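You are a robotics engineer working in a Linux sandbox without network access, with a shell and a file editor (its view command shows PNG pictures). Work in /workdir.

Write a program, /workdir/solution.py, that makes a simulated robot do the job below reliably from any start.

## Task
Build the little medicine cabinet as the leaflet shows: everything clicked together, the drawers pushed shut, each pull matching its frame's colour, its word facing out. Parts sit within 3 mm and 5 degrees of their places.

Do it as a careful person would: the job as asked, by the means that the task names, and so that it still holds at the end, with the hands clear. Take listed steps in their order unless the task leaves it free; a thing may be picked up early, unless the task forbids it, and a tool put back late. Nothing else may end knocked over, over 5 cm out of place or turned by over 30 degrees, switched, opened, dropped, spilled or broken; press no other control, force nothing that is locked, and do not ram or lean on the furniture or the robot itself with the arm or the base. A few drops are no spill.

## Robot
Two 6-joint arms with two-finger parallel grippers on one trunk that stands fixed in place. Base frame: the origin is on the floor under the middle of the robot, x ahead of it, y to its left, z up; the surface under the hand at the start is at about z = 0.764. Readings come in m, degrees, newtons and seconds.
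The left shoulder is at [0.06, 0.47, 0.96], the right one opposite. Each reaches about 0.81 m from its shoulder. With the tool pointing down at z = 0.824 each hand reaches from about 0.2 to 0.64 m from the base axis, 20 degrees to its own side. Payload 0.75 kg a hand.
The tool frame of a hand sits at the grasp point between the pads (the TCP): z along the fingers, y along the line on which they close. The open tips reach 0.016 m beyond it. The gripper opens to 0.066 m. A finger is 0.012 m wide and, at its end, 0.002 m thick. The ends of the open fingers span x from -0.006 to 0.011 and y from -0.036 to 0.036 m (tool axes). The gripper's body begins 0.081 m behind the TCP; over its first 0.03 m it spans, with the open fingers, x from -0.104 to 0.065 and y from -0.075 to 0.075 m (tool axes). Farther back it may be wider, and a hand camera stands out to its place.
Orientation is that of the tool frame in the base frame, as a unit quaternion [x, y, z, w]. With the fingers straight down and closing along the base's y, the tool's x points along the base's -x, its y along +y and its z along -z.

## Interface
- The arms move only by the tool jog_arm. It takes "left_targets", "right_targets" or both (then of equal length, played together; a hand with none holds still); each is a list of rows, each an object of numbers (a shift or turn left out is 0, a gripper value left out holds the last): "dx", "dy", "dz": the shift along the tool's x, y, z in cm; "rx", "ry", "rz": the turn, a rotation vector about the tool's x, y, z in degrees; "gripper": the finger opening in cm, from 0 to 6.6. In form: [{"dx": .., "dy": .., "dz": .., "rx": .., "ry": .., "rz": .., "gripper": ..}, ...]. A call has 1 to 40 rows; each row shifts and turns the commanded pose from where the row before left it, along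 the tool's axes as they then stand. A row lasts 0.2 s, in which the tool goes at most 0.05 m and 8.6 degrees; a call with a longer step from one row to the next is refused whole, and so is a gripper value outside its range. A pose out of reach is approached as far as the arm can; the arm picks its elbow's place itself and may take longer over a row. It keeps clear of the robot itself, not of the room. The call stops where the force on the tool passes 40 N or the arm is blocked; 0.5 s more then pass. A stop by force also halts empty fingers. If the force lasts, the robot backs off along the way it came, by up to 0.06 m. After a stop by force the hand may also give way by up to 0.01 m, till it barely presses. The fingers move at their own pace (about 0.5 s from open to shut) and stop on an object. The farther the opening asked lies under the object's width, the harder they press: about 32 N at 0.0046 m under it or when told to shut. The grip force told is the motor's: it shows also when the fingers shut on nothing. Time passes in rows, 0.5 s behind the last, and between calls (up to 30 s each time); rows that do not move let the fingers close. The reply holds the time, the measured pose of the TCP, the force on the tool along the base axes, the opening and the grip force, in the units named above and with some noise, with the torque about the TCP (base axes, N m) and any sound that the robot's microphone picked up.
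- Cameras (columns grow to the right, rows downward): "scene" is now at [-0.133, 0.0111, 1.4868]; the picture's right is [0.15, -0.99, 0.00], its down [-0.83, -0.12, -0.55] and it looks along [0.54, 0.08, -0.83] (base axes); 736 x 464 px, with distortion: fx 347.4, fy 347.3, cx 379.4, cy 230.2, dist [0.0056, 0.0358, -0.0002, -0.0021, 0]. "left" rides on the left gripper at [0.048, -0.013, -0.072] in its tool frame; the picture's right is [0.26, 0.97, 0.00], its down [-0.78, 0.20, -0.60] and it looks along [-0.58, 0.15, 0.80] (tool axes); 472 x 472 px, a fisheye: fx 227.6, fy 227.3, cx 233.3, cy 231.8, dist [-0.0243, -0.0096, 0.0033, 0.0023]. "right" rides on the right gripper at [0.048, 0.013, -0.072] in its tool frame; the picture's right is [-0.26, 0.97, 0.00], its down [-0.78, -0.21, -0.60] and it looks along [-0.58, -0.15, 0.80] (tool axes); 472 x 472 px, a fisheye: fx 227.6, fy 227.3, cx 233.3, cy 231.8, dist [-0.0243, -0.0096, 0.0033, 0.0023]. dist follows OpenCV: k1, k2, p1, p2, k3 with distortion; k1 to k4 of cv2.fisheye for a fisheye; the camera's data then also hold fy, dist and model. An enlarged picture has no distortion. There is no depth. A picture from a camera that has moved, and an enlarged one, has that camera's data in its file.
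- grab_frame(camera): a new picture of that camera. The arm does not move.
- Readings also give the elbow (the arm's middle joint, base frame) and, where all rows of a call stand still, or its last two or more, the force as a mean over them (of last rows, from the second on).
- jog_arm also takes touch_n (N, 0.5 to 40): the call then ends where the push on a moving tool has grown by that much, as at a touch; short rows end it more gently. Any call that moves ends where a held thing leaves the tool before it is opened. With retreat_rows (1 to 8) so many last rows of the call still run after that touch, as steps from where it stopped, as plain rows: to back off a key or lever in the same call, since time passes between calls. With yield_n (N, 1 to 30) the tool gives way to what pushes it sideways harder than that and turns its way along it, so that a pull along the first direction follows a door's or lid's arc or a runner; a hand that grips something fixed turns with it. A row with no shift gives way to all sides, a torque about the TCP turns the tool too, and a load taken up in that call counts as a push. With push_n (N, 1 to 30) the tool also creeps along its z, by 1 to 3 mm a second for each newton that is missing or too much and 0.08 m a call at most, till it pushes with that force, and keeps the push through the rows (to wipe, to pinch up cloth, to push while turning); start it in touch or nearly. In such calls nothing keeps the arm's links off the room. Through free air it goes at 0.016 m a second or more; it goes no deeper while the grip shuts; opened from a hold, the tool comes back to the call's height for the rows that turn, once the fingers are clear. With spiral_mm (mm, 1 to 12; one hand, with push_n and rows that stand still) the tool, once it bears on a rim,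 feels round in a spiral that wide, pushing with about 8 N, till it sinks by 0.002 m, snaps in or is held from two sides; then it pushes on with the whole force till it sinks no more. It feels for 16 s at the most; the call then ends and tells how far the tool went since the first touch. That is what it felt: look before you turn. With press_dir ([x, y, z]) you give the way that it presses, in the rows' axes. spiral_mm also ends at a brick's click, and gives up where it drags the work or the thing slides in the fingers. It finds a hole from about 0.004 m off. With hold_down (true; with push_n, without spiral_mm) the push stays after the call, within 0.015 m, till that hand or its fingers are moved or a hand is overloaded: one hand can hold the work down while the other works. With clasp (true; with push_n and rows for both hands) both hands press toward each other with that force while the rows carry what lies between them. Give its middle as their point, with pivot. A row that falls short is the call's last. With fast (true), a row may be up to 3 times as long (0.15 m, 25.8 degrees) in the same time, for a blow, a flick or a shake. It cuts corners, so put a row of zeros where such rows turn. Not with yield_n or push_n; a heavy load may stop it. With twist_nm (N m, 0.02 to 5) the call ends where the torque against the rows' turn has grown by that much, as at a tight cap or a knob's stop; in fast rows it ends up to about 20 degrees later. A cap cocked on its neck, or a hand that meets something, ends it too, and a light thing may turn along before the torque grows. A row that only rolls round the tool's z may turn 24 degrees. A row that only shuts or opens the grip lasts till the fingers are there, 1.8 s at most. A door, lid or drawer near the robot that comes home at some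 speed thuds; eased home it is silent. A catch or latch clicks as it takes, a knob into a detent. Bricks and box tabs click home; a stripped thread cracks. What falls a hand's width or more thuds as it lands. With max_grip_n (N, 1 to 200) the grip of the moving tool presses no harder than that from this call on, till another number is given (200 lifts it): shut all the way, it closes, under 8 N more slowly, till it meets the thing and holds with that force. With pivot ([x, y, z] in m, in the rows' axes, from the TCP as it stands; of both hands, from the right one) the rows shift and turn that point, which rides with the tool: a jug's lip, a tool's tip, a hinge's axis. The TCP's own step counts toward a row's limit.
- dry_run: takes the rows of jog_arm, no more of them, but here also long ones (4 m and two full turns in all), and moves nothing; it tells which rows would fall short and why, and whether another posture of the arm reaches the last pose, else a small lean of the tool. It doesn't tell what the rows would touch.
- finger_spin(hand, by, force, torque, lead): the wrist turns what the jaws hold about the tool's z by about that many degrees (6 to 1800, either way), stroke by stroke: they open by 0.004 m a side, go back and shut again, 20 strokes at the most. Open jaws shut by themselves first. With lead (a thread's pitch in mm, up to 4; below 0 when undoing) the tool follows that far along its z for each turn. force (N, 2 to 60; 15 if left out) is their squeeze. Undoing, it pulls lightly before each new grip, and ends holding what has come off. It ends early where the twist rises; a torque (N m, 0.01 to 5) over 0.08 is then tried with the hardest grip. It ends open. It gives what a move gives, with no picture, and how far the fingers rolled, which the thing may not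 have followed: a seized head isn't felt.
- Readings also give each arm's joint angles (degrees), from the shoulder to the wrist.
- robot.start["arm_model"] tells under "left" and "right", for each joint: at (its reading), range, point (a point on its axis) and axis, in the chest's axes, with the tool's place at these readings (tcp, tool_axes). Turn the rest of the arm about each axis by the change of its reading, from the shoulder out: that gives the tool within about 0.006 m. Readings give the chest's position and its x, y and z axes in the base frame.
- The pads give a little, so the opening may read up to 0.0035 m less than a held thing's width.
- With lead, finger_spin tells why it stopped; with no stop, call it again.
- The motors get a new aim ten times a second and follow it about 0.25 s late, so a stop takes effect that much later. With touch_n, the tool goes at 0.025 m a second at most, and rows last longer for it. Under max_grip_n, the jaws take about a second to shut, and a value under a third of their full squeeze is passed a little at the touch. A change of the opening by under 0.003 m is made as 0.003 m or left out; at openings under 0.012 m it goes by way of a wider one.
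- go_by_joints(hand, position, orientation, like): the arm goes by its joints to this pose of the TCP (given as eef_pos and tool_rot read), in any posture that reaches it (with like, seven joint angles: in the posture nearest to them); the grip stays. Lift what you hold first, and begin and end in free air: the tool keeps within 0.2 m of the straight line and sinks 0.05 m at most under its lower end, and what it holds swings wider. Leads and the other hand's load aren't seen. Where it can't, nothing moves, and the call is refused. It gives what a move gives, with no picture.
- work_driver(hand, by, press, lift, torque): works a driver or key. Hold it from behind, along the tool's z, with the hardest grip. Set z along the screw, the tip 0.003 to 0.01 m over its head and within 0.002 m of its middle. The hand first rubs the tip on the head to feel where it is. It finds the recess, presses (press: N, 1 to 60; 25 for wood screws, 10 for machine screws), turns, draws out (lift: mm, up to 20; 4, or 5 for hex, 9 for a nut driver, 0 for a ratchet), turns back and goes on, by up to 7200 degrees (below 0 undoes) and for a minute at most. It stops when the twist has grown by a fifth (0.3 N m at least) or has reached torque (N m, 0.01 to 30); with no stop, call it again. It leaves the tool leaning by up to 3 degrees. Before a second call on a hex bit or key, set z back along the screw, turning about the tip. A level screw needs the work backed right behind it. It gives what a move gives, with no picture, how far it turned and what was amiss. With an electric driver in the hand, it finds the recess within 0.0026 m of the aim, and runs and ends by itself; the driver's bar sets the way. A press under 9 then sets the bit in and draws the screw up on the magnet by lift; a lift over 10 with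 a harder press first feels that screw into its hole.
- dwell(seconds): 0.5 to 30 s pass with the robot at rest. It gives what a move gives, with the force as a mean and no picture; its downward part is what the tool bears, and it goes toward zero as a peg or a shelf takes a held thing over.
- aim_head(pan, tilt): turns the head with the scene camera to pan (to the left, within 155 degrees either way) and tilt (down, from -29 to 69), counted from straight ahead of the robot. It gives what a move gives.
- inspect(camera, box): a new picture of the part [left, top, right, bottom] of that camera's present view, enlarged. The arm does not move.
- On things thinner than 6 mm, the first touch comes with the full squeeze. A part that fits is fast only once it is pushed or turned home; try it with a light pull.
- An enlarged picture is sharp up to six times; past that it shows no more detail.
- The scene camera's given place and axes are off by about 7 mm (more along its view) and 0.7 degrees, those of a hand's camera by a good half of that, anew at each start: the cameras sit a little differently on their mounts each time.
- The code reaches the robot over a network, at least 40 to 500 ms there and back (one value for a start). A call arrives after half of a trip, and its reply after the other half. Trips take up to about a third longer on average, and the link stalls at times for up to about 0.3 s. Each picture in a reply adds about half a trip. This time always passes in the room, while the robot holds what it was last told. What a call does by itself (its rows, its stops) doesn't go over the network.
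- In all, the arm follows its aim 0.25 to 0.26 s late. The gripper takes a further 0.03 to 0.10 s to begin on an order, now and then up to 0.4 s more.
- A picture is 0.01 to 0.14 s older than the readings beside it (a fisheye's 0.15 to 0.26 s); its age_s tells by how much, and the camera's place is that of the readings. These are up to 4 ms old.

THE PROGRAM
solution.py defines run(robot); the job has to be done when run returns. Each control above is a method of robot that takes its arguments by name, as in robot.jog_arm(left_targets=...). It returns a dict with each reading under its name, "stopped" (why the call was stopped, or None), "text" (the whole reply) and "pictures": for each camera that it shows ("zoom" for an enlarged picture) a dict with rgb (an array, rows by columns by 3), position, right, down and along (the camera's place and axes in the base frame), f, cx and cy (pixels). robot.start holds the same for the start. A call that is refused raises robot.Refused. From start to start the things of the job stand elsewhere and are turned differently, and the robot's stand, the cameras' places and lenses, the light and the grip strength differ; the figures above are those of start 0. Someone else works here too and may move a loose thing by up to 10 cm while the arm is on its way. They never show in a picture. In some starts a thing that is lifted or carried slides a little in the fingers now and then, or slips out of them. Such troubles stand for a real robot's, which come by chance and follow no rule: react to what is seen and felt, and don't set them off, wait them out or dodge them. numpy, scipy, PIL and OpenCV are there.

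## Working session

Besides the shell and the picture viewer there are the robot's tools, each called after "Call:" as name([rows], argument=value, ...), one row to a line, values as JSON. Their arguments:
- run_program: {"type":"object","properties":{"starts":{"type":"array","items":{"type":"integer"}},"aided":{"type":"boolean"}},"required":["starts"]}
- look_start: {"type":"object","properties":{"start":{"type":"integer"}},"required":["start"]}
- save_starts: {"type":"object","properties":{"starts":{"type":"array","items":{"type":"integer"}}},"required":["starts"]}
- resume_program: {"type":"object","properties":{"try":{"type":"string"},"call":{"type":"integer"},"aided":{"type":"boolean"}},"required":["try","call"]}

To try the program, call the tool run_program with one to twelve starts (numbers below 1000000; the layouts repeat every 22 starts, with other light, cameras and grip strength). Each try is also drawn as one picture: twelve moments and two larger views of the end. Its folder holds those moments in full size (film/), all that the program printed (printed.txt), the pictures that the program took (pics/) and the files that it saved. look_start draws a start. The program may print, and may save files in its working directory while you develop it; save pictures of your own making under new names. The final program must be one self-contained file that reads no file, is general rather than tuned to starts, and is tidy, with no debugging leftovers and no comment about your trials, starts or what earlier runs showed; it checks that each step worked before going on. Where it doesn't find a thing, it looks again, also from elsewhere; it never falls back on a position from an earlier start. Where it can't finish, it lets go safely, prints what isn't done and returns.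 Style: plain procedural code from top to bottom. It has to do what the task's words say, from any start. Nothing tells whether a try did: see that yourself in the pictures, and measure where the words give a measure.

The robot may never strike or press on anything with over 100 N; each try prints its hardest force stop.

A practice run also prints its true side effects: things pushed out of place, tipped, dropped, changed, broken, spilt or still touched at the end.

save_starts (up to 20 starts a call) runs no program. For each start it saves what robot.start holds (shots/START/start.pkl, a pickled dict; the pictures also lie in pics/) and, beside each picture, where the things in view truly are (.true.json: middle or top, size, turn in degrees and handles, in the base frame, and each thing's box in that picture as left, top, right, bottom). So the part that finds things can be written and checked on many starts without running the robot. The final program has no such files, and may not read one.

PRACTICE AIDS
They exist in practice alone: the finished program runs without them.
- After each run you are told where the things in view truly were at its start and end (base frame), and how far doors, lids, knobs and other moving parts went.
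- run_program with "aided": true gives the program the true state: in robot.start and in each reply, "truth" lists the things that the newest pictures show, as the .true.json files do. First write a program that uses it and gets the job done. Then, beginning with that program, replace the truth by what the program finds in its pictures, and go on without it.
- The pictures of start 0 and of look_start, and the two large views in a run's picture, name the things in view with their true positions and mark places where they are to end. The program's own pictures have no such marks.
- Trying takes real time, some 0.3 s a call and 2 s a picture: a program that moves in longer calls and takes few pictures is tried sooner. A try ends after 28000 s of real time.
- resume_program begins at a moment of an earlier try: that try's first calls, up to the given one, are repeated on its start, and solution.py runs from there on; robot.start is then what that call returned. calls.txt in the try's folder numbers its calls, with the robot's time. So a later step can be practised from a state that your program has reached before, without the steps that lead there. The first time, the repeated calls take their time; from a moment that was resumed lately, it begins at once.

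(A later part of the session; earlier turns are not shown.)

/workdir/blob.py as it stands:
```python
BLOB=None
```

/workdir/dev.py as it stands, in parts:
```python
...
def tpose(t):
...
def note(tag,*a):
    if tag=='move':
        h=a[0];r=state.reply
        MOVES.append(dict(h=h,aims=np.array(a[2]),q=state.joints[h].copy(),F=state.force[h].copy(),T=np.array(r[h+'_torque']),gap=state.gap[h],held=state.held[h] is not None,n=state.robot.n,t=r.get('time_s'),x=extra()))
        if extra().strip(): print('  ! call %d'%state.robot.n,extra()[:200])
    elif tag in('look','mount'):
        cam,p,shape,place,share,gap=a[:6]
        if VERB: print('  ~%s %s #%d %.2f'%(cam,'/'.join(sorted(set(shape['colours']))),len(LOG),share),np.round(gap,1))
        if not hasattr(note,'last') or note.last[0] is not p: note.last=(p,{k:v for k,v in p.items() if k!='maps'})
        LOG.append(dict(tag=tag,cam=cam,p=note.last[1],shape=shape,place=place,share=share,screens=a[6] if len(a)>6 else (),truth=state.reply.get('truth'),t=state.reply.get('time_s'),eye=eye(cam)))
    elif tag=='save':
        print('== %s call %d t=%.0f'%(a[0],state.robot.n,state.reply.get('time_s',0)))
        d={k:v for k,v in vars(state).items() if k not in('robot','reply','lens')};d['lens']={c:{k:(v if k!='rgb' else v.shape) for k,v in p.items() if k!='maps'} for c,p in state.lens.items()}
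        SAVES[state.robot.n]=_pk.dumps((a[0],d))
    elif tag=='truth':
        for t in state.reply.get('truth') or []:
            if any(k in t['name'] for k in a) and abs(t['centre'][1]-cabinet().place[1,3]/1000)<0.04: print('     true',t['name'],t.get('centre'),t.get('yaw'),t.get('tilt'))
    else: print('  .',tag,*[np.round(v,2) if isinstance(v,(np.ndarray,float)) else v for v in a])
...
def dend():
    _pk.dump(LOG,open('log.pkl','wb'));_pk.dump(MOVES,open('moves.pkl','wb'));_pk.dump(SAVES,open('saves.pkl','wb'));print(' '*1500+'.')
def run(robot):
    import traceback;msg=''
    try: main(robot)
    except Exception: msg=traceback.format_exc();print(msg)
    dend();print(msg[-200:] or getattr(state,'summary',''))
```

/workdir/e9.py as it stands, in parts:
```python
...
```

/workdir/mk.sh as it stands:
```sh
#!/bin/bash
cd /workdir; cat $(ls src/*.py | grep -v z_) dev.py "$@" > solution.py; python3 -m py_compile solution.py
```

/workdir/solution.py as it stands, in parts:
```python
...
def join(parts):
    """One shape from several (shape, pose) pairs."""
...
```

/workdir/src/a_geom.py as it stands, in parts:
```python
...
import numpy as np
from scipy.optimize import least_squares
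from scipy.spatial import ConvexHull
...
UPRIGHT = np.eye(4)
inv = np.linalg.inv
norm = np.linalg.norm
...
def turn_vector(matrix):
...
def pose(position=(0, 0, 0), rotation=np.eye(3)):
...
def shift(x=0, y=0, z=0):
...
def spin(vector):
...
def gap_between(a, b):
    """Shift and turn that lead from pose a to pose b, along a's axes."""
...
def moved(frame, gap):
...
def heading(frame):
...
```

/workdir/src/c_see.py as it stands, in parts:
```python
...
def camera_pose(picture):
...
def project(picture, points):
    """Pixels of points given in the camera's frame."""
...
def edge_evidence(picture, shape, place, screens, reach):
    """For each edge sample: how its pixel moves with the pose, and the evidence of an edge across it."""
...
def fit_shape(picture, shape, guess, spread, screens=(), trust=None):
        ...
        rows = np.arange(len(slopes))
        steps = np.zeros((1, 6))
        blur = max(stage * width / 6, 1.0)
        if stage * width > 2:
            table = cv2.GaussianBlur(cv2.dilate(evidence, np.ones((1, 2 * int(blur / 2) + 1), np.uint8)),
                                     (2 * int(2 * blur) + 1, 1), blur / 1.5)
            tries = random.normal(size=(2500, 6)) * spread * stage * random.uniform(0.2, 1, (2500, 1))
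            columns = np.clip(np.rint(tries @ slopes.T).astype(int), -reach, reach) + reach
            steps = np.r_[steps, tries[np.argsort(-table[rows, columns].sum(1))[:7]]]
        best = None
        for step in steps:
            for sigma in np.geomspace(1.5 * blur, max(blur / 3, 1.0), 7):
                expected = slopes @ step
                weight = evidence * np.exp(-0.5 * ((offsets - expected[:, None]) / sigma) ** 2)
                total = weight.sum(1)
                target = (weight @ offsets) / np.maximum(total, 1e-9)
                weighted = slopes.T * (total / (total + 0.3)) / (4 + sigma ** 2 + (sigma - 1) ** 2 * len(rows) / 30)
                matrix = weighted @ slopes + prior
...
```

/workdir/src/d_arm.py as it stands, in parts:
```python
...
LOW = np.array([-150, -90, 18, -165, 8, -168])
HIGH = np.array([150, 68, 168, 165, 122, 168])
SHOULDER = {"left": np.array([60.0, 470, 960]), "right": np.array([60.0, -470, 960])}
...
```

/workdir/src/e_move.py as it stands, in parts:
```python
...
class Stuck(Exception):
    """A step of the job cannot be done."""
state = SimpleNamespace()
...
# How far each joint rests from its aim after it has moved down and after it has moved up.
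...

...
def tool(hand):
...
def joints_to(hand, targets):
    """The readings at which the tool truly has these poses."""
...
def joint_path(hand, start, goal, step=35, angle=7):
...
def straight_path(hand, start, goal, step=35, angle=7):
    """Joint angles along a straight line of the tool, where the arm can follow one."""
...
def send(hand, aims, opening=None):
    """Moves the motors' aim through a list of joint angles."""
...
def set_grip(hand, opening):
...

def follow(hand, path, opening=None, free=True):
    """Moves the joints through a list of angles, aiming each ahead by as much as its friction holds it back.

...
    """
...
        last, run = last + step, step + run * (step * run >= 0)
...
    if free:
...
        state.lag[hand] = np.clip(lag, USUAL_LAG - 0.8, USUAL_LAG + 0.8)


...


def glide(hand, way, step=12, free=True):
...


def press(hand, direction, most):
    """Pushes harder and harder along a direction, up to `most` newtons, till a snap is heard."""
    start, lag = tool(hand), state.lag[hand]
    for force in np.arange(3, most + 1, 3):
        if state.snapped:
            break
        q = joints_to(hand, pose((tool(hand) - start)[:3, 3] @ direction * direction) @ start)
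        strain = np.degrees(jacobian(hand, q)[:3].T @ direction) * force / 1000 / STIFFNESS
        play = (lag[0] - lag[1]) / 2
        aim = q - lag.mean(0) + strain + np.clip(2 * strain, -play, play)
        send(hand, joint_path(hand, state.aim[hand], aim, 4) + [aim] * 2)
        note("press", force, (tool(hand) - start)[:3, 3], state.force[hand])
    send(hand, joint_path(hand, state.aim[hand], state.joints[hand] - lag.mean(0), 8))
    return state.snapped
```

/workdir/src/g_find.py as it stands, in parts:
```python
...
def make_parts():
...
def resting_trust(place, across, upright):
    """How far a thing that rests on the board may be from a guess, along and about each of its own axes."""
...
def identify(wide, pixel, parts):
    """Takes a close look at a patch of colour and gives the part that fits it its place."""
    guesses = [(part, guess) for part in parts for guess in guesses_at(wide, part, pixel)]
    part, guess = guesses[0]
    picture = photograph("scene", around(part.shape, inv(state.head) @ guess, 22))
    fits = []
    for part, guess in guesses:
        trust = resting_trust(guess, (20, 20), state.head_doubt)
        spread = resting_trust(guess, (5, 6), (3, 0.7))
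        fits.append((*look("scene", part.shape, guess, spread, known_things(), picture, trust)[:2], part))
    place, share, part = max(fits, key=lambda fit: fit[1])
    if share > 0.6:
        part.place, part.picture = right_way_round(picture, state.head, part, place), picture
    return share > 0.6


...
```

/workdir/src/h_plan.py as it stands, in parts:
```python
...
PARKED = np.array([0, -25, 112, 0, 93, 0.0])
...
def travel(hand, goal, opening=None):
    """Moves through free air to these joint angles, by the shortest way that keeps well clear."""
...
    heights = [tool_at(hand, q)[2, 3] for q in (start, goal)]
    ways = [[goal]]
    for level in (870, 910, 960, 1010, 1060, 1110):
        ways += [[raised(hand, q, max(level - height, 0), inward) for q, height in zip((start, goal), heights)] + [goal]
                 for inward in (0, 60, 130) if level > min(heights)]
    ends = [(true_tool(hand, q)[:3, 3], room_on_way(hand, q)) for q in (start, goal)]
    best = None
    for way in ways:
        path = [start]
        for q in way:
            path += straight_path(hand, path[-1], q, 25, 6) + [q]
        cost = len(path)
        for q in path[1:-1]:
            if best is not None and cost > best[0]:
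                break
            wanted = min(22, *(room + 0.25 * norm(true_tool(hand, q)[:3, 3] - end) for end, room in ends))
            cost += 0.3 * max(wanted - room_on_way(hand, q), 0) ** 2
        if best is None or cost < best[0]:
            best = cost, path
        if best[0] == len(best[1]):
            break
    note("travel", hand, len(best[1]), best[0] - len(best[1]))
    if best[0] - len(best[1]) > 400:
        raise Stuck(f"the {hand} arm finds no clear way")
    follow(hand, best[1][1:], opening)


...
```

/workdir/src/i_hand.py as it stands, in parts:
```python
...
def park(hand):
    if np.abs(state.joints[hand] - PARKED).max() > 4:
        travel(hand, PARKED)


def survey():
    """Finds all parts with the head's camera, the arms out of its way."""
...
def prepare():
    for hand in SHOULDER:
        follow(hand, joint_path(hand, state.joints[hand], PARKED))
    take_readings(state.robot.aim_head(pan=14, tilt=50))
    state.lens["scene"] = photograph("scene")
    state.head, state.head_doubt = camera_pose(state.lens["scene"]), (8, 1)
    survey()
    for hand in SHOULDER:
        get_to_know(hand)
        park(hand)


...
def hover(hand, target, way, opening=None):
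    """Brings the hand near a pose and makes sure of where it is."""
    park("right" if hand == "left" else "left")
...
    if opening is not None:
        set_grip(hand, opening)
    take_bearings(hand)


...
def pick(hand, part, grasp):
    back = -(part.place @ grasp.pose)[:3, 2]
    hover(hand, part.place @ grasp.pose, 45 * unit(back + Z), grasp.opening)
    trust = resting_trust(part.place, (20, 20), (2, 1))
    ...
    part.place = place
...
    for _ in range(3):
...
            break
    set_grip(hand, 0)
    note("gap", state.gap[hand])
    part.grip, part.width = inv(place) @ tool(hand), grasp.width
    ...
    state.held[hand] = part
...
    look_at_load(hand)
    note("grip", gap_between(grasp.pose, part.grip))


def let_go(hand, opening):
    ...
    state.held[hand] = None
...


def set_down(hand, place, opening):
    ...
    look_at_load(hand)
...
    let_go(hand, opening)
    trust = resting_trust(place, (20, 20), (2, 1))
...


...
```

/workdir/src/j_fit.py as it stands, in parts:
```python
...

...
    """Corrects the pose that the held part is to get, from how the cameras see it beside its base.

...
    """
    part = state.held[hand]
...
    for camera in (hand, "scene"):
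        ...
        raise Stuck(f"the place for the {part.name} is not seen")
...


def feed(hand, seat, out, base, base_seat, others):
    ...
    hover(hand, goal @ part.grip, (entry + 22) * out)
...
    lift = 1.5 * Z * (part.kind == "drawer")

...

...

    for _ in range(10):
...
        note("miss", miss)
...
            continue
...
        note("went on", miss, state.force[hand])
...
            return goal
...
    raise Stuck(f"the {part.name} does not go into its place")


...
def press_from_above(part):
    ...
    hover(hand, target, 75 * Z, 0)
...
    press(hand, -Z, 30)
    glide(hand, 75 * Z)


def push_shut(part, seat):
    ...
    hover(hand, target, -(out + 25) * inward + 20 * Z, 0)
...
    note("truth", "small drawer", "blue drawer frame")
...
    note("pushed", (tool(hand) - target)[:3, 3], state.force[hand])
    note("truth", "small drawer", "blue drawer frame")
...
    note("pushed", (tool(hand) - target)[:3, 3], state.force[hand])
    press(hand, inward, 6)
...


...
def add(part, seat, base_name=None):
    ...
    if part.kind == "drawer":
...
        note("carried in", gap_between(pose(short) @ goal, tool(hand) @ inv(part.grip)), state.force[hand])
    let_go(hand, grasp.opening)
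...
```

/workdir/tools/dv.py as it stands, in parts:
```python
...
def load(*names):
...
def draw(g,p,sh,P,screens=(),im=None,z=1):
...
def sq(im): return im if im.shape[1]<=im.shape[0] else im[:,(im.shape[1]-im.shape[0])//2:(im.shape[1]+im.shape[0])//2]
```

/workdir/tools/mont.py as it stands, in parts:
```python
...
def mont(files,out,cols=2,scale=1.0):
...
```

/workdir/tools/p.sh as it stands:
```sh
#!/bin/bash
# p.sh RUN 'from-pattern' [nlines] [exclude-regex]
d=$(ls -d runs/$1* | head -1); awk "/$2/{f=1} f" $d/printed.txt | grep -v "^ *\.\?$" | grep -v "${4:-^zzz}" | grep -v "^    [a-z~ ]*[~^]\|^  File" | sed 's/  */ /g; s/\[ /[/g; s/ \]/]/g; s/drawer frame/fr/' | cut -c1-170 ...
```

View /workdir/out/a.png

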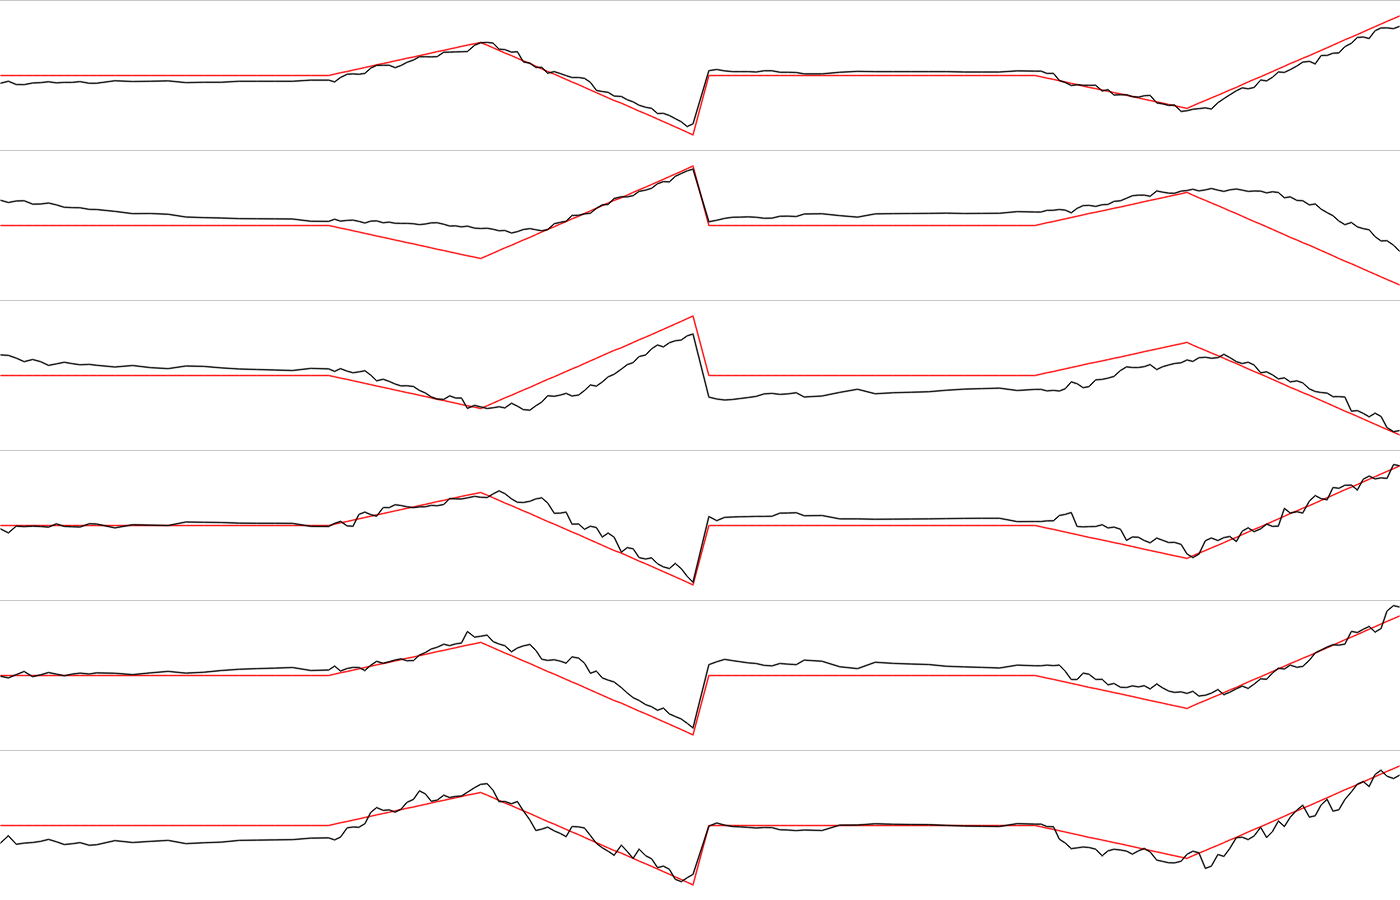

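```bash
cd /workdir
python3 - <<'E'
s=open('src/e_move.py').read()
a=s.index('def follow');b=s.index('def press')
s=s[:a]+'''def follow(hand, path, opening=None, free=True):
    """Moves the joints through a list of angles, aiming each ahead by as much as its friction holds it back.

    In free air the aim is eased at the end, so that the arm does not creep on, and what the
    joints still lag is learnt for the next moves.
    """
    lag, last, run, aims = state.lag[hand], state.joints[hand], np.zeros(6), []
    for q in list(path) + [path[-1]] * 2:
        step = np.where(np.abs(q - last) > 0.08, q - last, 0)
        last, run = last + step, step + run * (step * run >= 0)
        aims.append(q - np.select([run < 0, run > 0], lag, lag.mean(0)))
    send(hand, np.clip(aims + [path[-1] - lag.mean(0)] * free, LOW - 2, HIGH + 2), opening)
    if free:
        lag += 0.4 * (state.joints[hand] - path[-1]) * np.array([run < -0.4, run > 0.4])
        state.lag[hand] = np.clip(lag, USUAL_LAG - 0.8, USUAL_LAG + 0.8)


def move_through(hand, targets, step=12, free=True):
    """Moves the tool along straight lines, as far as the arm reaches. Returns what it misses the last pose by."""
    path = [state.joints[hand]]
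    for target in targets:
        path += straight_path(hand, path[-1], np.clip(joints_to(hand, target), LOW, HIGH), step)
    follow(hand, path[1:], free=free)
    note("at", (tool(hand) - targets[-1])[:3, 3], gap_between(targets[-1], tool(hand))[3:])
    return (tool(hand) - targets[-1])[:3, 3]


def glide(hand, way, step=12, free=True):
    move_through(hand, [pose(way) @ tool(hand)], step, free)


'''+s[b:]
s=s.replace("    state.rising = {hand: np.zeros(6, bool) for hand in SHOULDER}\n","")
s=s.replace("USUAL_LAG = np.array([[0.25, 1.25, 0.6, 0.6, 0.4, 0.25], [-0.25, -0.35, -0.7, 0.0, -0.3, -0.45]])","USUAL_LAG = np.array([[0.2, 1.15, 0.55, 0.4, 0.4, 0.15], [-0.22, -0.3, -0.6, 0.0, -0.15, -0.25]])")
open('src/e_move.py','w').write(s)
s=open('src/a_geom.py').read().replace("least_squares, nnls","least_squares");open('src/a_geom.py','w').write(s)

s=open('src/h_plan.py').read()
s=s.replace("    start = state.aim[hand]\n","    start = state.joints[hand]\n");open('src/h_plan.py','w').write(s)

s=open('src/i_hand.py').read()
s=s.replace("np.abs(state.aim[hand] - PARKED).max() > 0.1","np.abs(state.joints[hand] - PARKED).max() > 4")
s=s.replace("        follow(hand, [state.aim[hand]] * 2)\n","").replace("    follow(hand, [state.aim[hand]] * 2)\n","")
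s=s.replace("joint_path(hand, state.aim[hand], PARKED)","joint_path(hand, state.joints[hand], PARKED)")
s=s.replace('''    for _ in range(3):
        miss = arrive(hand, place @ grasp.pose, 12 * back)
        if norm(miss[:3]) < 1.5:
            break
''','''    target = place @ grasp.pose
    move_through(hand, [pose(18 * back) @ target])
    for _ in range(3):
        if norm(move_through(hand, [target], 5)) < 1.5:
            break
''')
s=s.replace("    glide(hand, 45 * Z)\n","    glide(hand, 45 * Z, free=False)\n")
s=s.replace("    glide(hand, -32 * tool(hand)[:3, 2] + 8 * Z, 6)\n","    glide(hand, -38 * tool(hand)[:3, 2] + 8 * Z, 6)\n")
s=s.replace('''    arrive(hand, shift(z=1) @ place @ part.grip, 15 * Z)
    go_on(hand, (place[2, 3] - (tool(hand) @ inv(part.grip))[2, 3] - 2) * Z)
''','''    move_through(hand, [shift(z=8) @ place @ part.grip])
    move_through(hand, [shift(z=-2) @ place @ part.grip], 3, free=False)
''')
s=s.replace('''    travel(hand, np.clip(joints_to(hand, pose(way) @ target), LOW, HIGH), opening)
''','''    travel(hand, np.clip(joints_to(hand, pose(way) @ target), LOW, HIGH))
    if opening is not None:
        set_grip(hand, opening)
''')
open('src/i_hand.py','w').write(s)

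s=open('src/j_fit.py').read()
s=s.replace('''def sight(hand, goal, base, base_place, others):''','''def sight(hand, goal, doubt, base, base_place, others):''')
s=s.replace('''    base_place and the places of the other things count from that goal.
''','''    base_place and the places of the other things count from that goal. Returns it with its covariance.
''')
s=s.replace("information, pull = np.diag(np.repeat((3, 1.0), 3) ** -2.0), np.zeros(6)","information, pull = inv(doubt + np.diag(np.repeat((0.5, 0.15), 3) ** 2)), np.zeros(6)")
s=s.replace("    return moved(goal, np.linalg.solve(information, pull))\n","    return moved(goal, inv(information) @ pull), inv(information)\n")
a=s.index("    goal = sight(hand, goal, base");b=s.index("    raise Stuck(f\"the {part.name} does not go into")
s=s[:a]+'''    unsure = np.diag(np.array([2, 2, 1, 0.4, 0.4, 0.7]) ** 2)
    goal, doubt = sight(hand, goal, unsure, base, base_place, others)
    lift = 1.5 * Z * (part.kind == "drawer")

    def held_at(height):
        return pose((entry + height) * out + lift) @ goal @ part.grip

    def miss_now():
        return gap_between(pose(entry * out + lift) @ goal @ nose, tool(hand) @ inv(part.grip) @ nose)

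    for _ in range(10):
        move_through(hand, [held_at(14), held_at(5)], 5)
        goal, doubt = sight(hand, goal, doubt, base, base_place, others)
        miss = miss_now()
        note("miss", miss)
        note("truth", part.name.split()[0], "blue drawer frame")
        if norm(miss[:3] - miss[:3] @ axis * axis) > 2 * tolerance or norm(miss[3:]) > 1.5:
            continue
        move_through(hand, [held_at(-6)], 2, free=False)
        miss = miss_now()
        note("went on", miss, state.force[hand])
        note("truth", part.name.split()[0], "blue drawer frame")
        if miss[:3] @ axis < -(2 if entry < 6 else 3):
            return goal
        doubt = doubt + unsure / 4
'''+s[b:]
s=s.replace('''    arrive(hand, shift(z=3) @ target, 20 * Z)
    go_on(hand, (target[2, 3] - tool(hand)[2, 3] - 3) * Z)
''','''    move_through(hand, [shift(z=8) @ target])
    move_through(hand, [shift(z=-3) @ target], 3, free=False)
''')
s=s.replace('''    arrive(hand, pose(-(out + 6) * inward) @ target, -15 * inward)
''','''    move_through(hand, [pose(-(out + 20) * inward) @ target, pose(-(out + 8) * inward) @ target], 6)
''').replace('''    go_on(hand, (out + 3) * inward, 4)
''','''    move_through(hand, [pose(-3 * inward) @ target], 4, free=False)
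''').replace('''    go_on(hand, 5 * inward)
''','''    move_through(hand, [pose(2 * inward) @ target], 1.5, free=False)
''').replace('''        go_on(hand, -((tool(hand) @ inv(part.grip) - pose(short) @ goal)[:3, 3] @ out) * out, 4)
''','''        move_through(hand, [pose(short + Z) @ goal @ part.grip], 4, free=False)
''')
open('src/j_fit.py','w').write(s)
E
sed -i "s/if any(k in t\['name'\] for k in a): print/if any(k in t['name'] for k in a) and abs(t['centre'][1]-cabinet().place[1,3]\/1000)<0.04: print/" dev.py; python3 tools/res.py; ./mk.sh blob.py e9.py
```

```text
(no output)
```

Call:
run_program(starts=[3], aided=true)

```text
start 3: the program ran to its end; ended at 192 s after 100 calls; force stops 0; side effects: none; picture: runs/020_start3/film.png
truly, at the start (base frame, m): blue drawer frame middle [0.445, 0.22, 0.801], turned -90.0 degrees; small drawer middle [0.34, 0.515, 0.794], turned -90.0 degrees; small drawer middle [0.34, 0.37, 0.794], turned -90.0 degrees; small drawer middle [0.34, 0.07, 0.794], turned -90.0 degrees; green drawer frame middle [0.505, 0.37, 0.8], turned -90.0 degrees; yellow drawer frame middle [0.505, 0.515, 0.8], turned -90.0 degrees; cabinet top middle [0.505, 0.07, 0.783], turned -90.0 degrees; carrying handle middle [0.54, -0.07, 0.794], turned -90.0 degrees; blue drawer pull middle [0.419, -0.043, 0.781], turned -48.0 degrees; green drawer pull middle [0.487, -0.108, 0.781], turned -54.0 degrees; yellow drawer pull middle [0.283, -0.094, 0.781], turned 108.0 degrees; medicine cabinet kit board middle [0.415, 0.22, 0.768], turned -90.0 degrees; medicine cabinet leaflet middle [0.703, 0.21, 0.897], turned -92.0 degrees
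truly, at the end (base frame, m): blue drawer frame middle [0.449, 0.219, 0.801], turned -90.0 degrees; small drawer middle [0.34, 0.515, 0.794], turned -90.0 degrees; small drawer middle [0.34, 0.37, 0.794], turned -90.0 degrees; small drawer middle [0.34, 0.07, 0.794], turned -90.0 degrees; green drawer frame middle [0.449, 0.219, 0.852], turned -90.0 degrees; yellow drawer frame middle [0.449, 0.219, 0.902], turned -90.0 degrees; cabinet top middle [0.505, 0.07, 0.783], turned -90.0 degrees; carrying handle middle [0.54, -0.07, 0.794], turned -90.0 degrees; blue drawer pull middle [0.419, -0.043, 0.781], turned -49.0 degrees; green drawer pull middle [0.487, -0.108, 0.781], turned -54.0 degrees; yellow drawer pull middle [0.283, -0.094, 0.781], turned 108.0 degrees; medicine cabinet kit board middle [0.415, 0.22, 0.768], turned -90.0 degrees; medicine cabinet leaflet middle [0.703, 0.21, 0.897], turned -92.0 degrees; yellow t-shirt middle [0.377, -0.427, 0.775], its own corners (two of the hem, then the upper outer ends) [[0.486, -0.4, 0.777], [0.485, -0.475, 0.772], [0.406, -0.494, 0.773], [0.406, -0.364, 0.775]], the middle of its top edge [0.488, -0.423, 0.773], 29% lying open; right tool box catch middle [0.638, -0.427, 0.896], turned to 0.0 degrees (shut 0.0, open 100.0); rubber mallet middle [0.66, -0.25, 0.793], turned 6.0 degrees
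truly, parts that move: right tool box catch turns from 0 (shut) to 100 (open) degrees: 0 at the start, 0 to 0 on the way, 0 at the end
0.1]
Traceback (most recent call last):
  File "solution.py", line 1468, in run
    try: main(robot)
         ~~~~^^^^^^^
  File "solution.py", line 1487, in main
    steps()
    ~~~~~^^
  File "solution.py", line 1476, in steps
    if name in P: add(P[name],shift(z=z));note('save',name)
                  ~~~^^^^^^^^^^^^^^^^^^^^
  File "solution.py", line 1392, in add
    hand, grasp, goal = fetch(part, goals, 65 * out if part.kind == "drawer" else 35 * out)
                        ~~~~~^^^^^^^^^^^^^^^^^^^^^^^^^^^^^^^^^^^^^^^^^^^^^^^^^^^^^^^^^^^^^^
  File "solution.py", line 1231, in fetch
    pick(hand, part, grasp)
    ~~~~^^^^^^^^^^^^^^^^^^^
  File "solution.py", line 1188, in pick
    raise Stuck(f"the {part.name} is not where it was")
<run_path>.Stuck: the top is not where it was

                                                                                                                                                                                                                                                                                                                                                                                                                                                                                                                                                                                                                                                                                                                                                                                                                                                                                                                                                                                                                                                                                                                                                                                                                                                                                                                                                                                                                                                                                                                           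                                 .

    pick(hand, part, grasp)
    ~~~~^^^^^^^^^^^^^^^^^^^
  File "solution.py", line 1188, in pick
    raise Stuck(f"the {part.name} is not where it was")
<run_path>.Stuck: the top is not where it was
```

```bash
cd /workdir; tools/p.sh 020 "== prepared" 110 "travel\|~\|errors"
```

```text
== prepared call 33 t=80
 . plan green frame 1 0.13 6 [('left', [518, 318, 822], [-17, 34, 86, -1, 60, -18]), ('left', [459, 168, 872], [-36, 33, 77, -1, 70, -37])]
 . at [-0.35 -0.83 -0.17] [0.13 0.15 -0.43]
 . at [1.06 -1.52 0.11] [0.16 0.05 -0.24]
 . at [0.96 -1.52 0.01] [0.16 0.05 -0.13]
 . at [-1.04 -0.8 -1.52] [0.04 0.4 -0.24]
 . gap 3.0
 . at [2.03 -0.71 -5.43] [-0.09 0.66 -0.08]
 . grip [0.16 0.01 2.01 -0.31 0.49 -0.06]
 . sight left [0.01 2.96 0.24 0.12 0.01 -0.] [6.32 1.63 5.96 1.1 1.55 1.04]
 . sight scene [0.54 -0.02 0.48 0.08 -0.15 0.3] [1.84 0.7 2.17 0.37 0.44 0.31]
 . at [-0.58 -0.15 -2.05] [-0.25 0.16 0.18]
 . sight left [0.05 6.54 0.78 0.13 0.04 -0.31] [6.32 2.67 5.99 1.56 1.55 1.21]
 . sight scene [-0.25 -0.42 0.19 -0.03 -0.29 0.03] [1.96 0.73 2.35 0.38 0.46 0.31]
 . miss [-0.9 -0.29 3.58 -0.02 0.19 -0.15]
 true blue fr [0.445, 0.22, 0.801] -90.0 0
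 true green fr [0.446, 0.221, 0.858] -90.0 1
 . at [0.19 -1.99 3.52] [0.27 -0.26 0.07]
 . went on [0.21 -2. -2.74 -0.27 -0.26 -0.06] [1.5 -2.1 12.5]
 true blue fr [0.446, 0.22, 0.801] -90.0 0
 true green fr [0.447, 0.219, 0.853] -90.0 2
 . at [2.82 -0.6 -5.88] [-0.51 0.3 -0.21]
 true blue fr [0.447, 0.22, 0.801] -90.0 0
 true green fr [0.446, 0.22, 0.853] -90.0 0
 . fingertip left 0.2 [-31 29 88 -1 63 -2]
 . at [-1.82 -1.12 1.03] [0.02 0.04 0.05]
 . at [-0.19 -1.61 2.78] [-0.14 -0.27 -0.4]
 . press 3 [0. 0.1 0.] [0.3 -1. 10.]
 . press 6 [-0.09 0.08 -0.08] [-0.1 -0.6 11.6]
 ! call 62 heard: snap
 . press 9 [-0.39 0.36 -0.77] [-0.7 0.6 13.5]
 . at [0.78 -0.51 -0.54] [-0.01 0.08 0.23]
 true blue fr [0.447, 0.22, 0.801] -90.0 0
 true green fr [0.447, 0.22, 0.852] -90.0 0
== green frame call 66 t=0
 . plan yellow frame 1 0.01 2 [('left', [518, 571, 821], [13, 32, 90, -2, 59, 12]), ('left', [460, 276, 922], [-25, 19, 89, -1, 72, -26])]
 . at [-0.51 -4.13 -0.73] [0.67 0.29 -0.15]
 . at [0.03 -2.39 -1.06] [0.26 -0.18 -0.06]
 . at [-0.27 -2.66 0.11] [0.25 0.17 0.04]
 . at [-0.07 -2.66 0.21] [0.25 0.17 0.04]
 . gap 3.0
 . at [-0.15 -1.16 -4.56] [0.36 0.6 -0.07]
 . grip [-0.16 -0.54 -0.38 -0.88 0.46 0.3]
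 . sight scene [0.23 0.34 0.22 -0.49 -0.34 -0.19] [1.73 0.64 1.86 0.32 0.37 0.3]
 . at [0.01 0.31 -0.37] [-0.2 -0.25 -0.03]
 . sight scene [0.77 -0.34 -0.08 0.06 -0.28 -0.07] [1.76 0.66 1.92 0.32 0.37 0.3]
 . miss [-0.37 0.37 4.78 0.56 -0.23 -0.03]
 true blue fr [0.447, 0.22, 0.801] -90.0 0
 true yellow fr [0.447, 0.221, 0.911] -90.0 1
 . at [2.24 -0.43 1.94] [0.13 -0.66 0.08]
 . went on [2.11 -0.41 -4. -0.13 -0.67 -0.08] [2.3 -0.9 10.5]
 true blue fr [0.449, 0.219, 0.801] -90.0 0
 true yellow fr [0.45, 0.219, 0.903] -90.0 1
 . at [1.78 0.63 -1.3] [-0.41 0.19 -0.02]
 true blue fr [0.449, 0.219, 0.801] -90.0 0
 true green fr [0.449, 0.219, 0.852] -90.0 0
 true yellow fr [0.449, 0.219, 0.903] -90.0 0
 . fingertip left 0.2 [-31 26 84 -1 71 -2]
 . at [1.59 -0.36 -0.64] [-0.2 -0.21 -0.17]
 ! call 92 heard: snap
 . at [1.8 0.27 2.19] [-0.27 -0.54 -0.12]
 . at [1.22 1.25 -1.84] [-0.24 0.39 -0.16]
 true blue fr [0.449, 0.219, 0.801] -90.0 0
 true green fr [0.449, 0.219, 0.852] -90.0 0
 true yellow fr [0.449, 0.219, 0.902] -90.0 0
== yellow frame call 96 t=0
 . plan top 1 0.37 14 [('left', [460, 71, 800], [-44, 53, 54, -1, 73, 44]), ('left', [463, 168, 951], [-36, 30, 66, -1, 84, -37])]
Traceback (most recent call last):
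<run_path>.Stuck: the top is not where it was
 pick(hand, part, grasp)
 raise Stuck(f"the {part.name} is not where it was")
<run_path>.Stuck: the top is not where it was
```

```bash
cd /workdir; tools/p.sh 020 "plan top" 6; N=$(python3 -c "import pickle;print(len(pickle.load(open('runs/020_start3/log.pkl','rb')))-1)"); python3 tools/show.py 020 3 0.9 $((N-1)) $N ${N}r
```

```text
 . plan top 1 0.37 14 [('left', [460, 71, 800], [-44, 53, 54, -1, 73, 44]), ('left', [463, 168, 951], [-36, 30, 66, -1, 84, -37])]
 . travel left 28 0.0
 ~left blue/green/red/white/yellow #92 0.61 [18.1 3.8 -8.4 0.4 -1.4 0.2]
 . errors left [-0.47 0.62 -0.36 1.55 -1.48 0.19 5.4 1.83 2.24] shift [1.17 1.52 1.67 0.55 0.01 0.07]
 ~left white #93 0.59 [-3.4 -4.7 -2. -1.4 -0.5 0.1]
Traceback (most recent call last):
```

View /workdir/out/a.png

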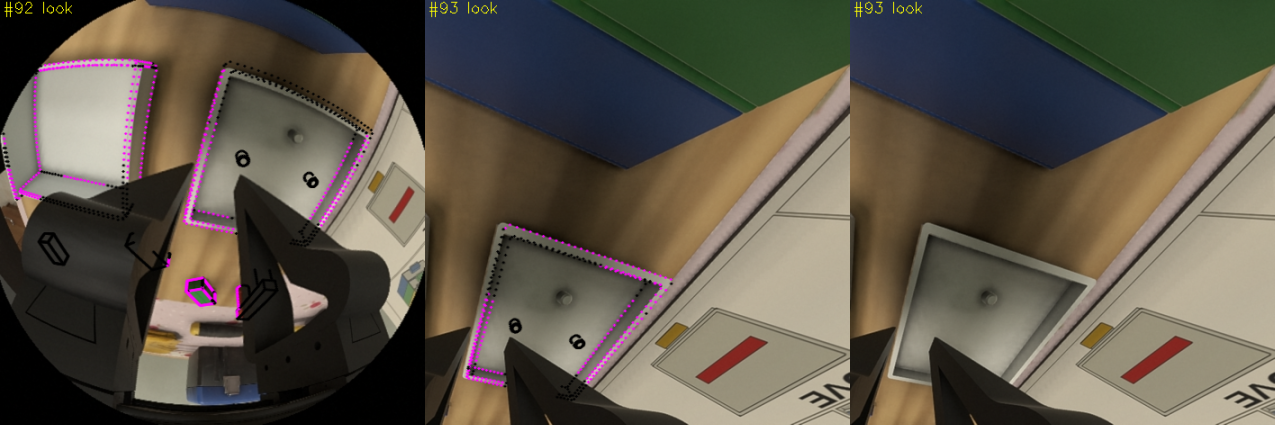

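```bash
cd /workdir; cat > /tmp/d3.py <<'E'
import sys;sys.path.insert(0,'tools')
from dv import *
g=load();exec(open('dev.py').read(),g);globals().update({k:v for k,v in g.items() if not k.startswith('__')})
L=pickle.load(open('runs/020_start3/log.pkl','rb'));ims=[]
for i,r in enumerate(L[:60]):
    if r['cam']=='scene' and len(r['shape']['solids'])==7 and r['shape']['colours'][0]=='white' and r['share']>0.5:
        W=r['eye']@r['place'];f=edge_evidence(r['p'],r['shape'],r['place'],r['screens'],3)
        print(i,round(r['share'],2),W[:3,3],round(heading(W)),f[1][:,2:5].max(1).mean());ims.append(sq(draw(g,r['p'],r['shape'],r['place'])).copy())
mont(ims[:3],'out/a.png',3,0.9)
E
python3 /tmp/d3.py
```

```text
16 0.51 [385.36  76.91 758.27] 0 0.4321569
30 0.56 [527.01  72.86 780.39] 0 0.4641202
31 0.61 [533.35  74.74 754.22] 90 0.5482848
```

View /workdir/out/a.png

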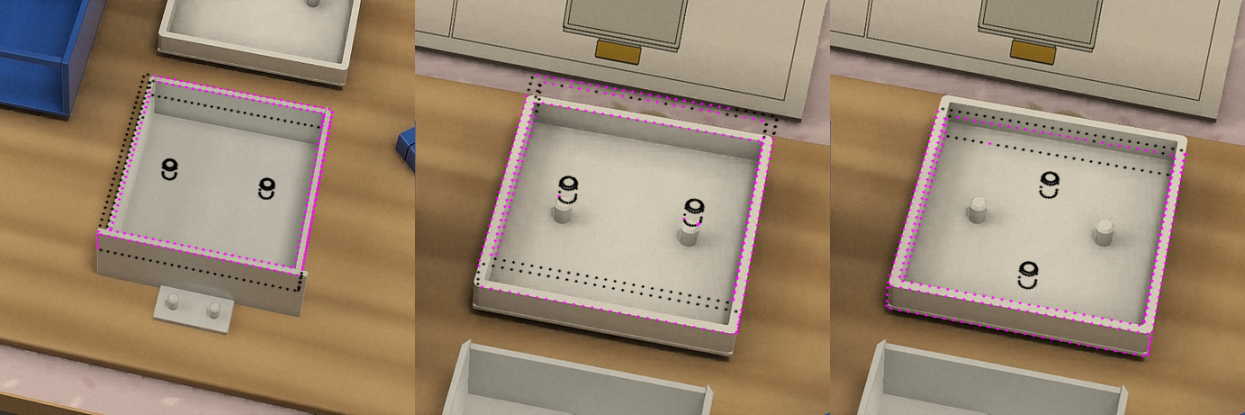

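```bash
cd /workdir; ls runs/020_start3/pics | head -12; cat runs/020_start3/pics/005_zoom.json 2>/dev/null | head -c 600; python3 - <<'E'
s=open('/workdir/src/c_see.py').read()
s=s.replace('''            steps = np.r_[steps, tries[np.argsort(-table[rows, columns].sum(1))[:7]]]
''','''            for index in np.argsort(-table[rows, columns].sum(1))[:150]:
                if len(steps) < 10 and np.abs((steps - tries[index]) @ slopes.T).mean(1).min() > 0.8 * blur:
                    steps = np.r_[steps, tries[index:index + 1]]
''')
open('/workdir/src/c_see.py','w').write(s)
s=open('/workdir/src/g_find.py').read()
s=s.replace("spread = resting_trust(guess, (5, 6), (3, 0.7))","spread = resting_trust(guess, (5, 10) if part.kind in (\"handle\", \"pull\") else (12, 6), (3, 0.7))")
open('/workdir/src/g_find.py','w').write(s)
E
```

```text
000_left.json
000_left.png
000_right.json
000_right.png
000_scene.json
000_scene.png
005_scene.json
005_scene.png
006_zoom.json
006_zoom.png
007_zoom.json
007_zoom.png
```

```bash
cd /workdir; cat runs/020_start3/pics/006_zoom.json | tr -d ' \n' | head -c 500; echo; cat runs/020_start3/pics/005_scene.json | tr -d ' \n' | head -c 600; echo; ls runs/020_start3/pics | grep true | head -3; ls runs/012_start4/pics | head -20 | tr '\n' ' '
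```

```text
{"position":[-0.1273,0.0198,1.4958],"right":[0.2411,-0.9705,0.0],"down":[-0.7439,-0.1848,-0.6423],"along":[0.6233,0.1548,-0.7665],"f":561.4,"cx":377.0,"cy":182.6,"age_s":0.065}
{"position":[-0.1273,0.0198,1.4958],"right":[0.2411,-0.9705,0.0],"down":[-0.7439,-0.1848,-0.6423],"along":[0.6233,0.1548,-0.7665],"f":378.2,"cx":379.4,"cy":230.2,"fy":378.0,"dist":[0.0056,0.0358,-0.0002,-0.0021,0],"model":"radial","age_s":0.062}
000_left.json 000_left.png 000_right.json 000_right.png 000_scene.json 000_scene.png 007_scene.json 007_scene.png 
```

```bash
cd /workdir; cat > tools/survey_test.py <<'E'
"python3 tools/survey_test.py RUNDIR..: replays the survey on saved pictures"
import sys,time,re;sys.path.insert(0,'tools')
from dv import *
g=load();exec(open('dev.py').read(),g);globals().update({k:v for k,v in g.items() if not k.startswith('__')})
def pic(f):
    p=json.load(open(f));p['rgb']=cv2.imread(f[:-4]+'png')[...,::-1].copy();return p
for run in sys.argv[1:]:
    run=glob.glob(f'runs/{run}*')[0];n=int(run.split('start')[1]);F=[f for f in sorted(glob.glob(run+'/pics/*.json')) if '000_' not in f and 'true' not in f];Ps=[]
    for f in F:
        p=pic(f)
        if p['rgb'].shape[1]!=736: break
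        Ps.append(p)
    state.reply={};state.lens={'scene':Ps[0]};state.head=camera_pose(Ps[0]);state.head_doubt=(8,1);state.parts=make_parts()
    def ph(c,pts):
        if np.ptp(pts,axis=0).max()>400: return Ps[1]
        return min(Ps[2:],key=lambda p:norm(project(p,pts.mean(0))-(368,230))/p['f'])
    g['photograph']=ph;g['VERB']=False;out=[];g['note']=lambda tag,*a:out.append((tag,a))
    t=time.time();survey();t=time.time()-t
    T=[t_ for t_ in json.load(open(f'shots/{n%22}/pics/000_scene.true.json'))['things'] if t_['name'].split()[-1] in('frame','top','drawer','handle','pull')]
    E={}
    for p in state.parts.values():
        if p.place is None: print(p.name,'MISSING');continue
        t_=min(T,key=lambda t:norm((tpose(t)-p.place)[:3,3]));tv=min((turn_vector(p.place@s@inv(tpose(t_))) for s in [UPRIGHT]+[spin(180*Z)]*(p.kind in('top','handle'))),key=norm)
        sh=[a[4] for tag,a in out if tag=='look' and a[2] is p.shape and norm((state.head@a[3]-p.place)[:3,3])<12]
        E[p.name]=np.r_[(p.place-tpose(t_))[:3,3],tv,max(sh+[0])]
    m=np.median(list(E.values()),0);m[2:]=0
    print(run,'%.0fs'%t,'shares',np.array([e[6] for e in E.values()]),'worst',np.abs(np.array(list(E.values()))-m).max(0)[:6])
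    for k,e in E.items():
        if np.abs(e-m)[:3].max()>2.5 or norm(e[3:6])>3: print('  BAD',k,e-m)
E
python3 tools/survey_test.py 020 014 015 012_start9 012_start11
```

```text
runs/020_start3 18s shares [0.95 0.98 0.94 0.92 0.86 0.93 0.87 0.88 1.   0.89 0.41] worst [0.84 0.95 0.98 0.35 0.22 0.15]
runs/014_start3 17s shares [0.94 0.98 0.95 0.94 0.86 0.91 0.86 0.86 0.99 0.91 0.41] worst [0.82 0.85 0.98 0.34 0.21 0.16]
runs/015_start6 16s shares [0.93 0.97 0.95 0.91 0.91 0.88 0.87 0.86 0.95 0.   0.92] worst [0.97 0.66 0.88 0.38 0.19 1.05]
runs/012_start9 17s shares [0.92 0.97 0.94 0.91 0.88 0.89 0.86 0.84 0.   0.92 0.  ] worst [1.38 0.55 0.88 0.4  0.27 0.65]
runs/012_start11 17s shares [0.99 0.97 0.96 0.92 0.89 0.88 0.86 0.87 0.93 0.87 0.92] worst [4.79 1.77 0.72 0.22 0.42 1.17]
  BAD green frame [ 2.89 -1.14  0.51 -0.14  0.05 -0.74  0.97]
  BAD yellow frame [ 4.79 -1.22  0.38  0.1   0.11 -0.58  0.96]
  BAD second drawer [ 4.53  1.23  0.12  0.03 -0.09 -0.71  0.86]
  BAD third drawer [ 3.82  1.28  0.17  0.03 -0.09 -0.73  0.87]
  BAD green pull [-2.56  0.   -0.31 -0.05  0.15 -0.71  0.87]
  BAD yellow pull [-2.66  1.77 -0.3  -0.22  0.42 -1.17  0.92]
```

```bash
cd /workdir; python3 - <<'E'
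s=open('/workdir/dev.py').read()
s=s.replace("msg=traceback.format_exc();print(msg)","msg='\\n'.join(l.strip() for l in traceback.format_exc().split('\\n') if l.strip().startswith('File') or not l.startswith(' ')).replace('File \"solution.py\", ','').replace('\\n',' | ');print(msg)")
s=s.replace("print(' '*1500+'.')","print('\\t'*1500+'.')").replace("state.reply.get('time_s',0)","float(state.reply.get('time_s') or 0)")
open('/workdir/dev.py','w').write(s)
E
./mk.sh blob.py e9.py
```

```text
(no output)
```

Call:
run_program(starts=[3], aided=true)

```text
start 3: the program ran to its end; ended at 203 s after 118 calls; force stops 0; side effects: pd yellow is still touched; picture: runs/021_start3/film.png
truly, at the start (base frame, m): blue drawer frame middle [0.445, 0.22, 0.801], turned -90.0 degrees; small drawer middle [0.34, 0.515, 0.794], turned -90.0 degrees; small drawer middle [0.34, 0.37, 0.794], turned -90.0 degrees; small drawer middle [0.34, 0.07, 0.794], turned -90.0 degrees; green drawer frame middle [0.505, 0.37, 0.8], turned -90.0 degrees; yellow drawer frame middle [0.505, 0.515, 0.8], turned -90.0 degrees; cabinet top middle [0.505, 0.07, 0.783], turned -90.0 degrees; carrying handle middle [0.54, -0.07, 0.794], turned -90.0 degrees; blue drawer pull middle [0.419, -0.043, 0.781], turned -48.0 degrees; green drawer pull middle [0.487, -0.108, 0.781], turned -54.0 degrees; yellow drawer pull middle [0.283, -0.094, 0.781], turned 108.0 degrees; medicine cabinet kit board middle [0.415, 0.22, 0.768], turned -90.0 degrees; medicine cabinet leaflet middle [0.703, 0.21, 0.897], turned -92.0 degrees
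truly, at the end (base frame, m): blue drawer frame middle [0.45, 0.219, 0.802], turned -90.0 degrees; small drawer middle [0.34, 0.515, 0.794], turned -90.0 degrees; small drawer middle [0.34, 0.37, 0.794], turned -90.0 degrees; small drawer middle [0.34, 0.07, 0.794], turned -90.0 degrees; green drawer frame middle [0.451, 0.219, 0.853], turned -90.0 degrees; yellow drawer frame middle [0.455, 0.219, 0.905], turned -89.0 degrees; cabinet top middle [0.505, 0.07, 0.783], turned -90.0 degrees; carrying handle middle [0.54, -0.07, 0.794], turned -90.0 degrees; blue drawer pull middle [0.419, -0.043, 0.781], turned -49.0 degrees; green drawer pull middle [0.487, -0.108, 0.781], turned -54.0 degrees; yellow drawer pull middle [0.283, -0.094, 0.781], turned 108.0 degrees; medicine cabinet kit board middle [0.415, 0.22, 0.768], turned -90.0 degrees; medicine cabinet leaflet middle [0.703, 0.21, 0.897], turned -92.0 degrees; yellow t-shirt middle [0.377, -0.427, 0.775], its own corners (two of the hem, then the upper outer ends) [[0.486, -0.4, 0.777], [0.485, -0.475, 0.772], [0.406, -0.494, 0.773], [0.406, -0.364, 0.775]], the middle of its top edge [0.488, -0.423, 0.773], 29% lying open; right tool box catch middle [0.638, -0.427, 0.896], turned to 0.0 degrees (shut 0.0, open 100.0)
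truly, parts that move: right tool box catch turns from 0 (shut) to 100 (open) degrees: 0 at the start, 0 to 0 on the way, 0 at the end
cene yellow #124 0.78 [-0.2 -0.4 -0.3  0.5  0.3  0.2]
  ~scene blue/green #125 0.97 [ 0.3 -0.1  0.  -0.1 -0.   0. ]
  . sight scene [ 0.3   0.    0.   -0.06 -0.02  0.03] [1.76 0.66 1.91 0.32 0.37 0.3 ]
  . miss [-0.25  0.51  3.92  0.02 -0.05 -0.12]
     true blue drawer frame [0.449, 0.219, 0.801] -90.0 0
     true yellow drawer frame [0.451, 0.22, 0.909] -90.0 0
  . at [3.2  0.13 5.86] [ 0.36 -1.19 -0.41]
  . went on [ 3.51  0.11  0.12 -0.35 -1.19  0.41] [2.1 0.4 5.8]
     true blue drawer frame [0.45, 0.219, 0.802] -90.0 1
     true yellow drawer frame [0.455, 0.219, 0.905] -89.0 1
Traceback (most recent call last): | line 1470, in run | line 1489, in main | line 1478, in steps | line 1397, in add | line 1326, in feed | <run_path>.Stuck: the yellow frame does not go into its place | 
back (most recent call last): | line 1470, in run | line 1489, in main | line 1478, in steps | line 1397, in add | line 1326, in feed | <run_path>.Stuck: the yellow frame does not go into its place |
```

```bash
cd /workdir; tools/p.sh 021 "== yellow" 120 "travel\|errors"
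```

```text
(no output)
```

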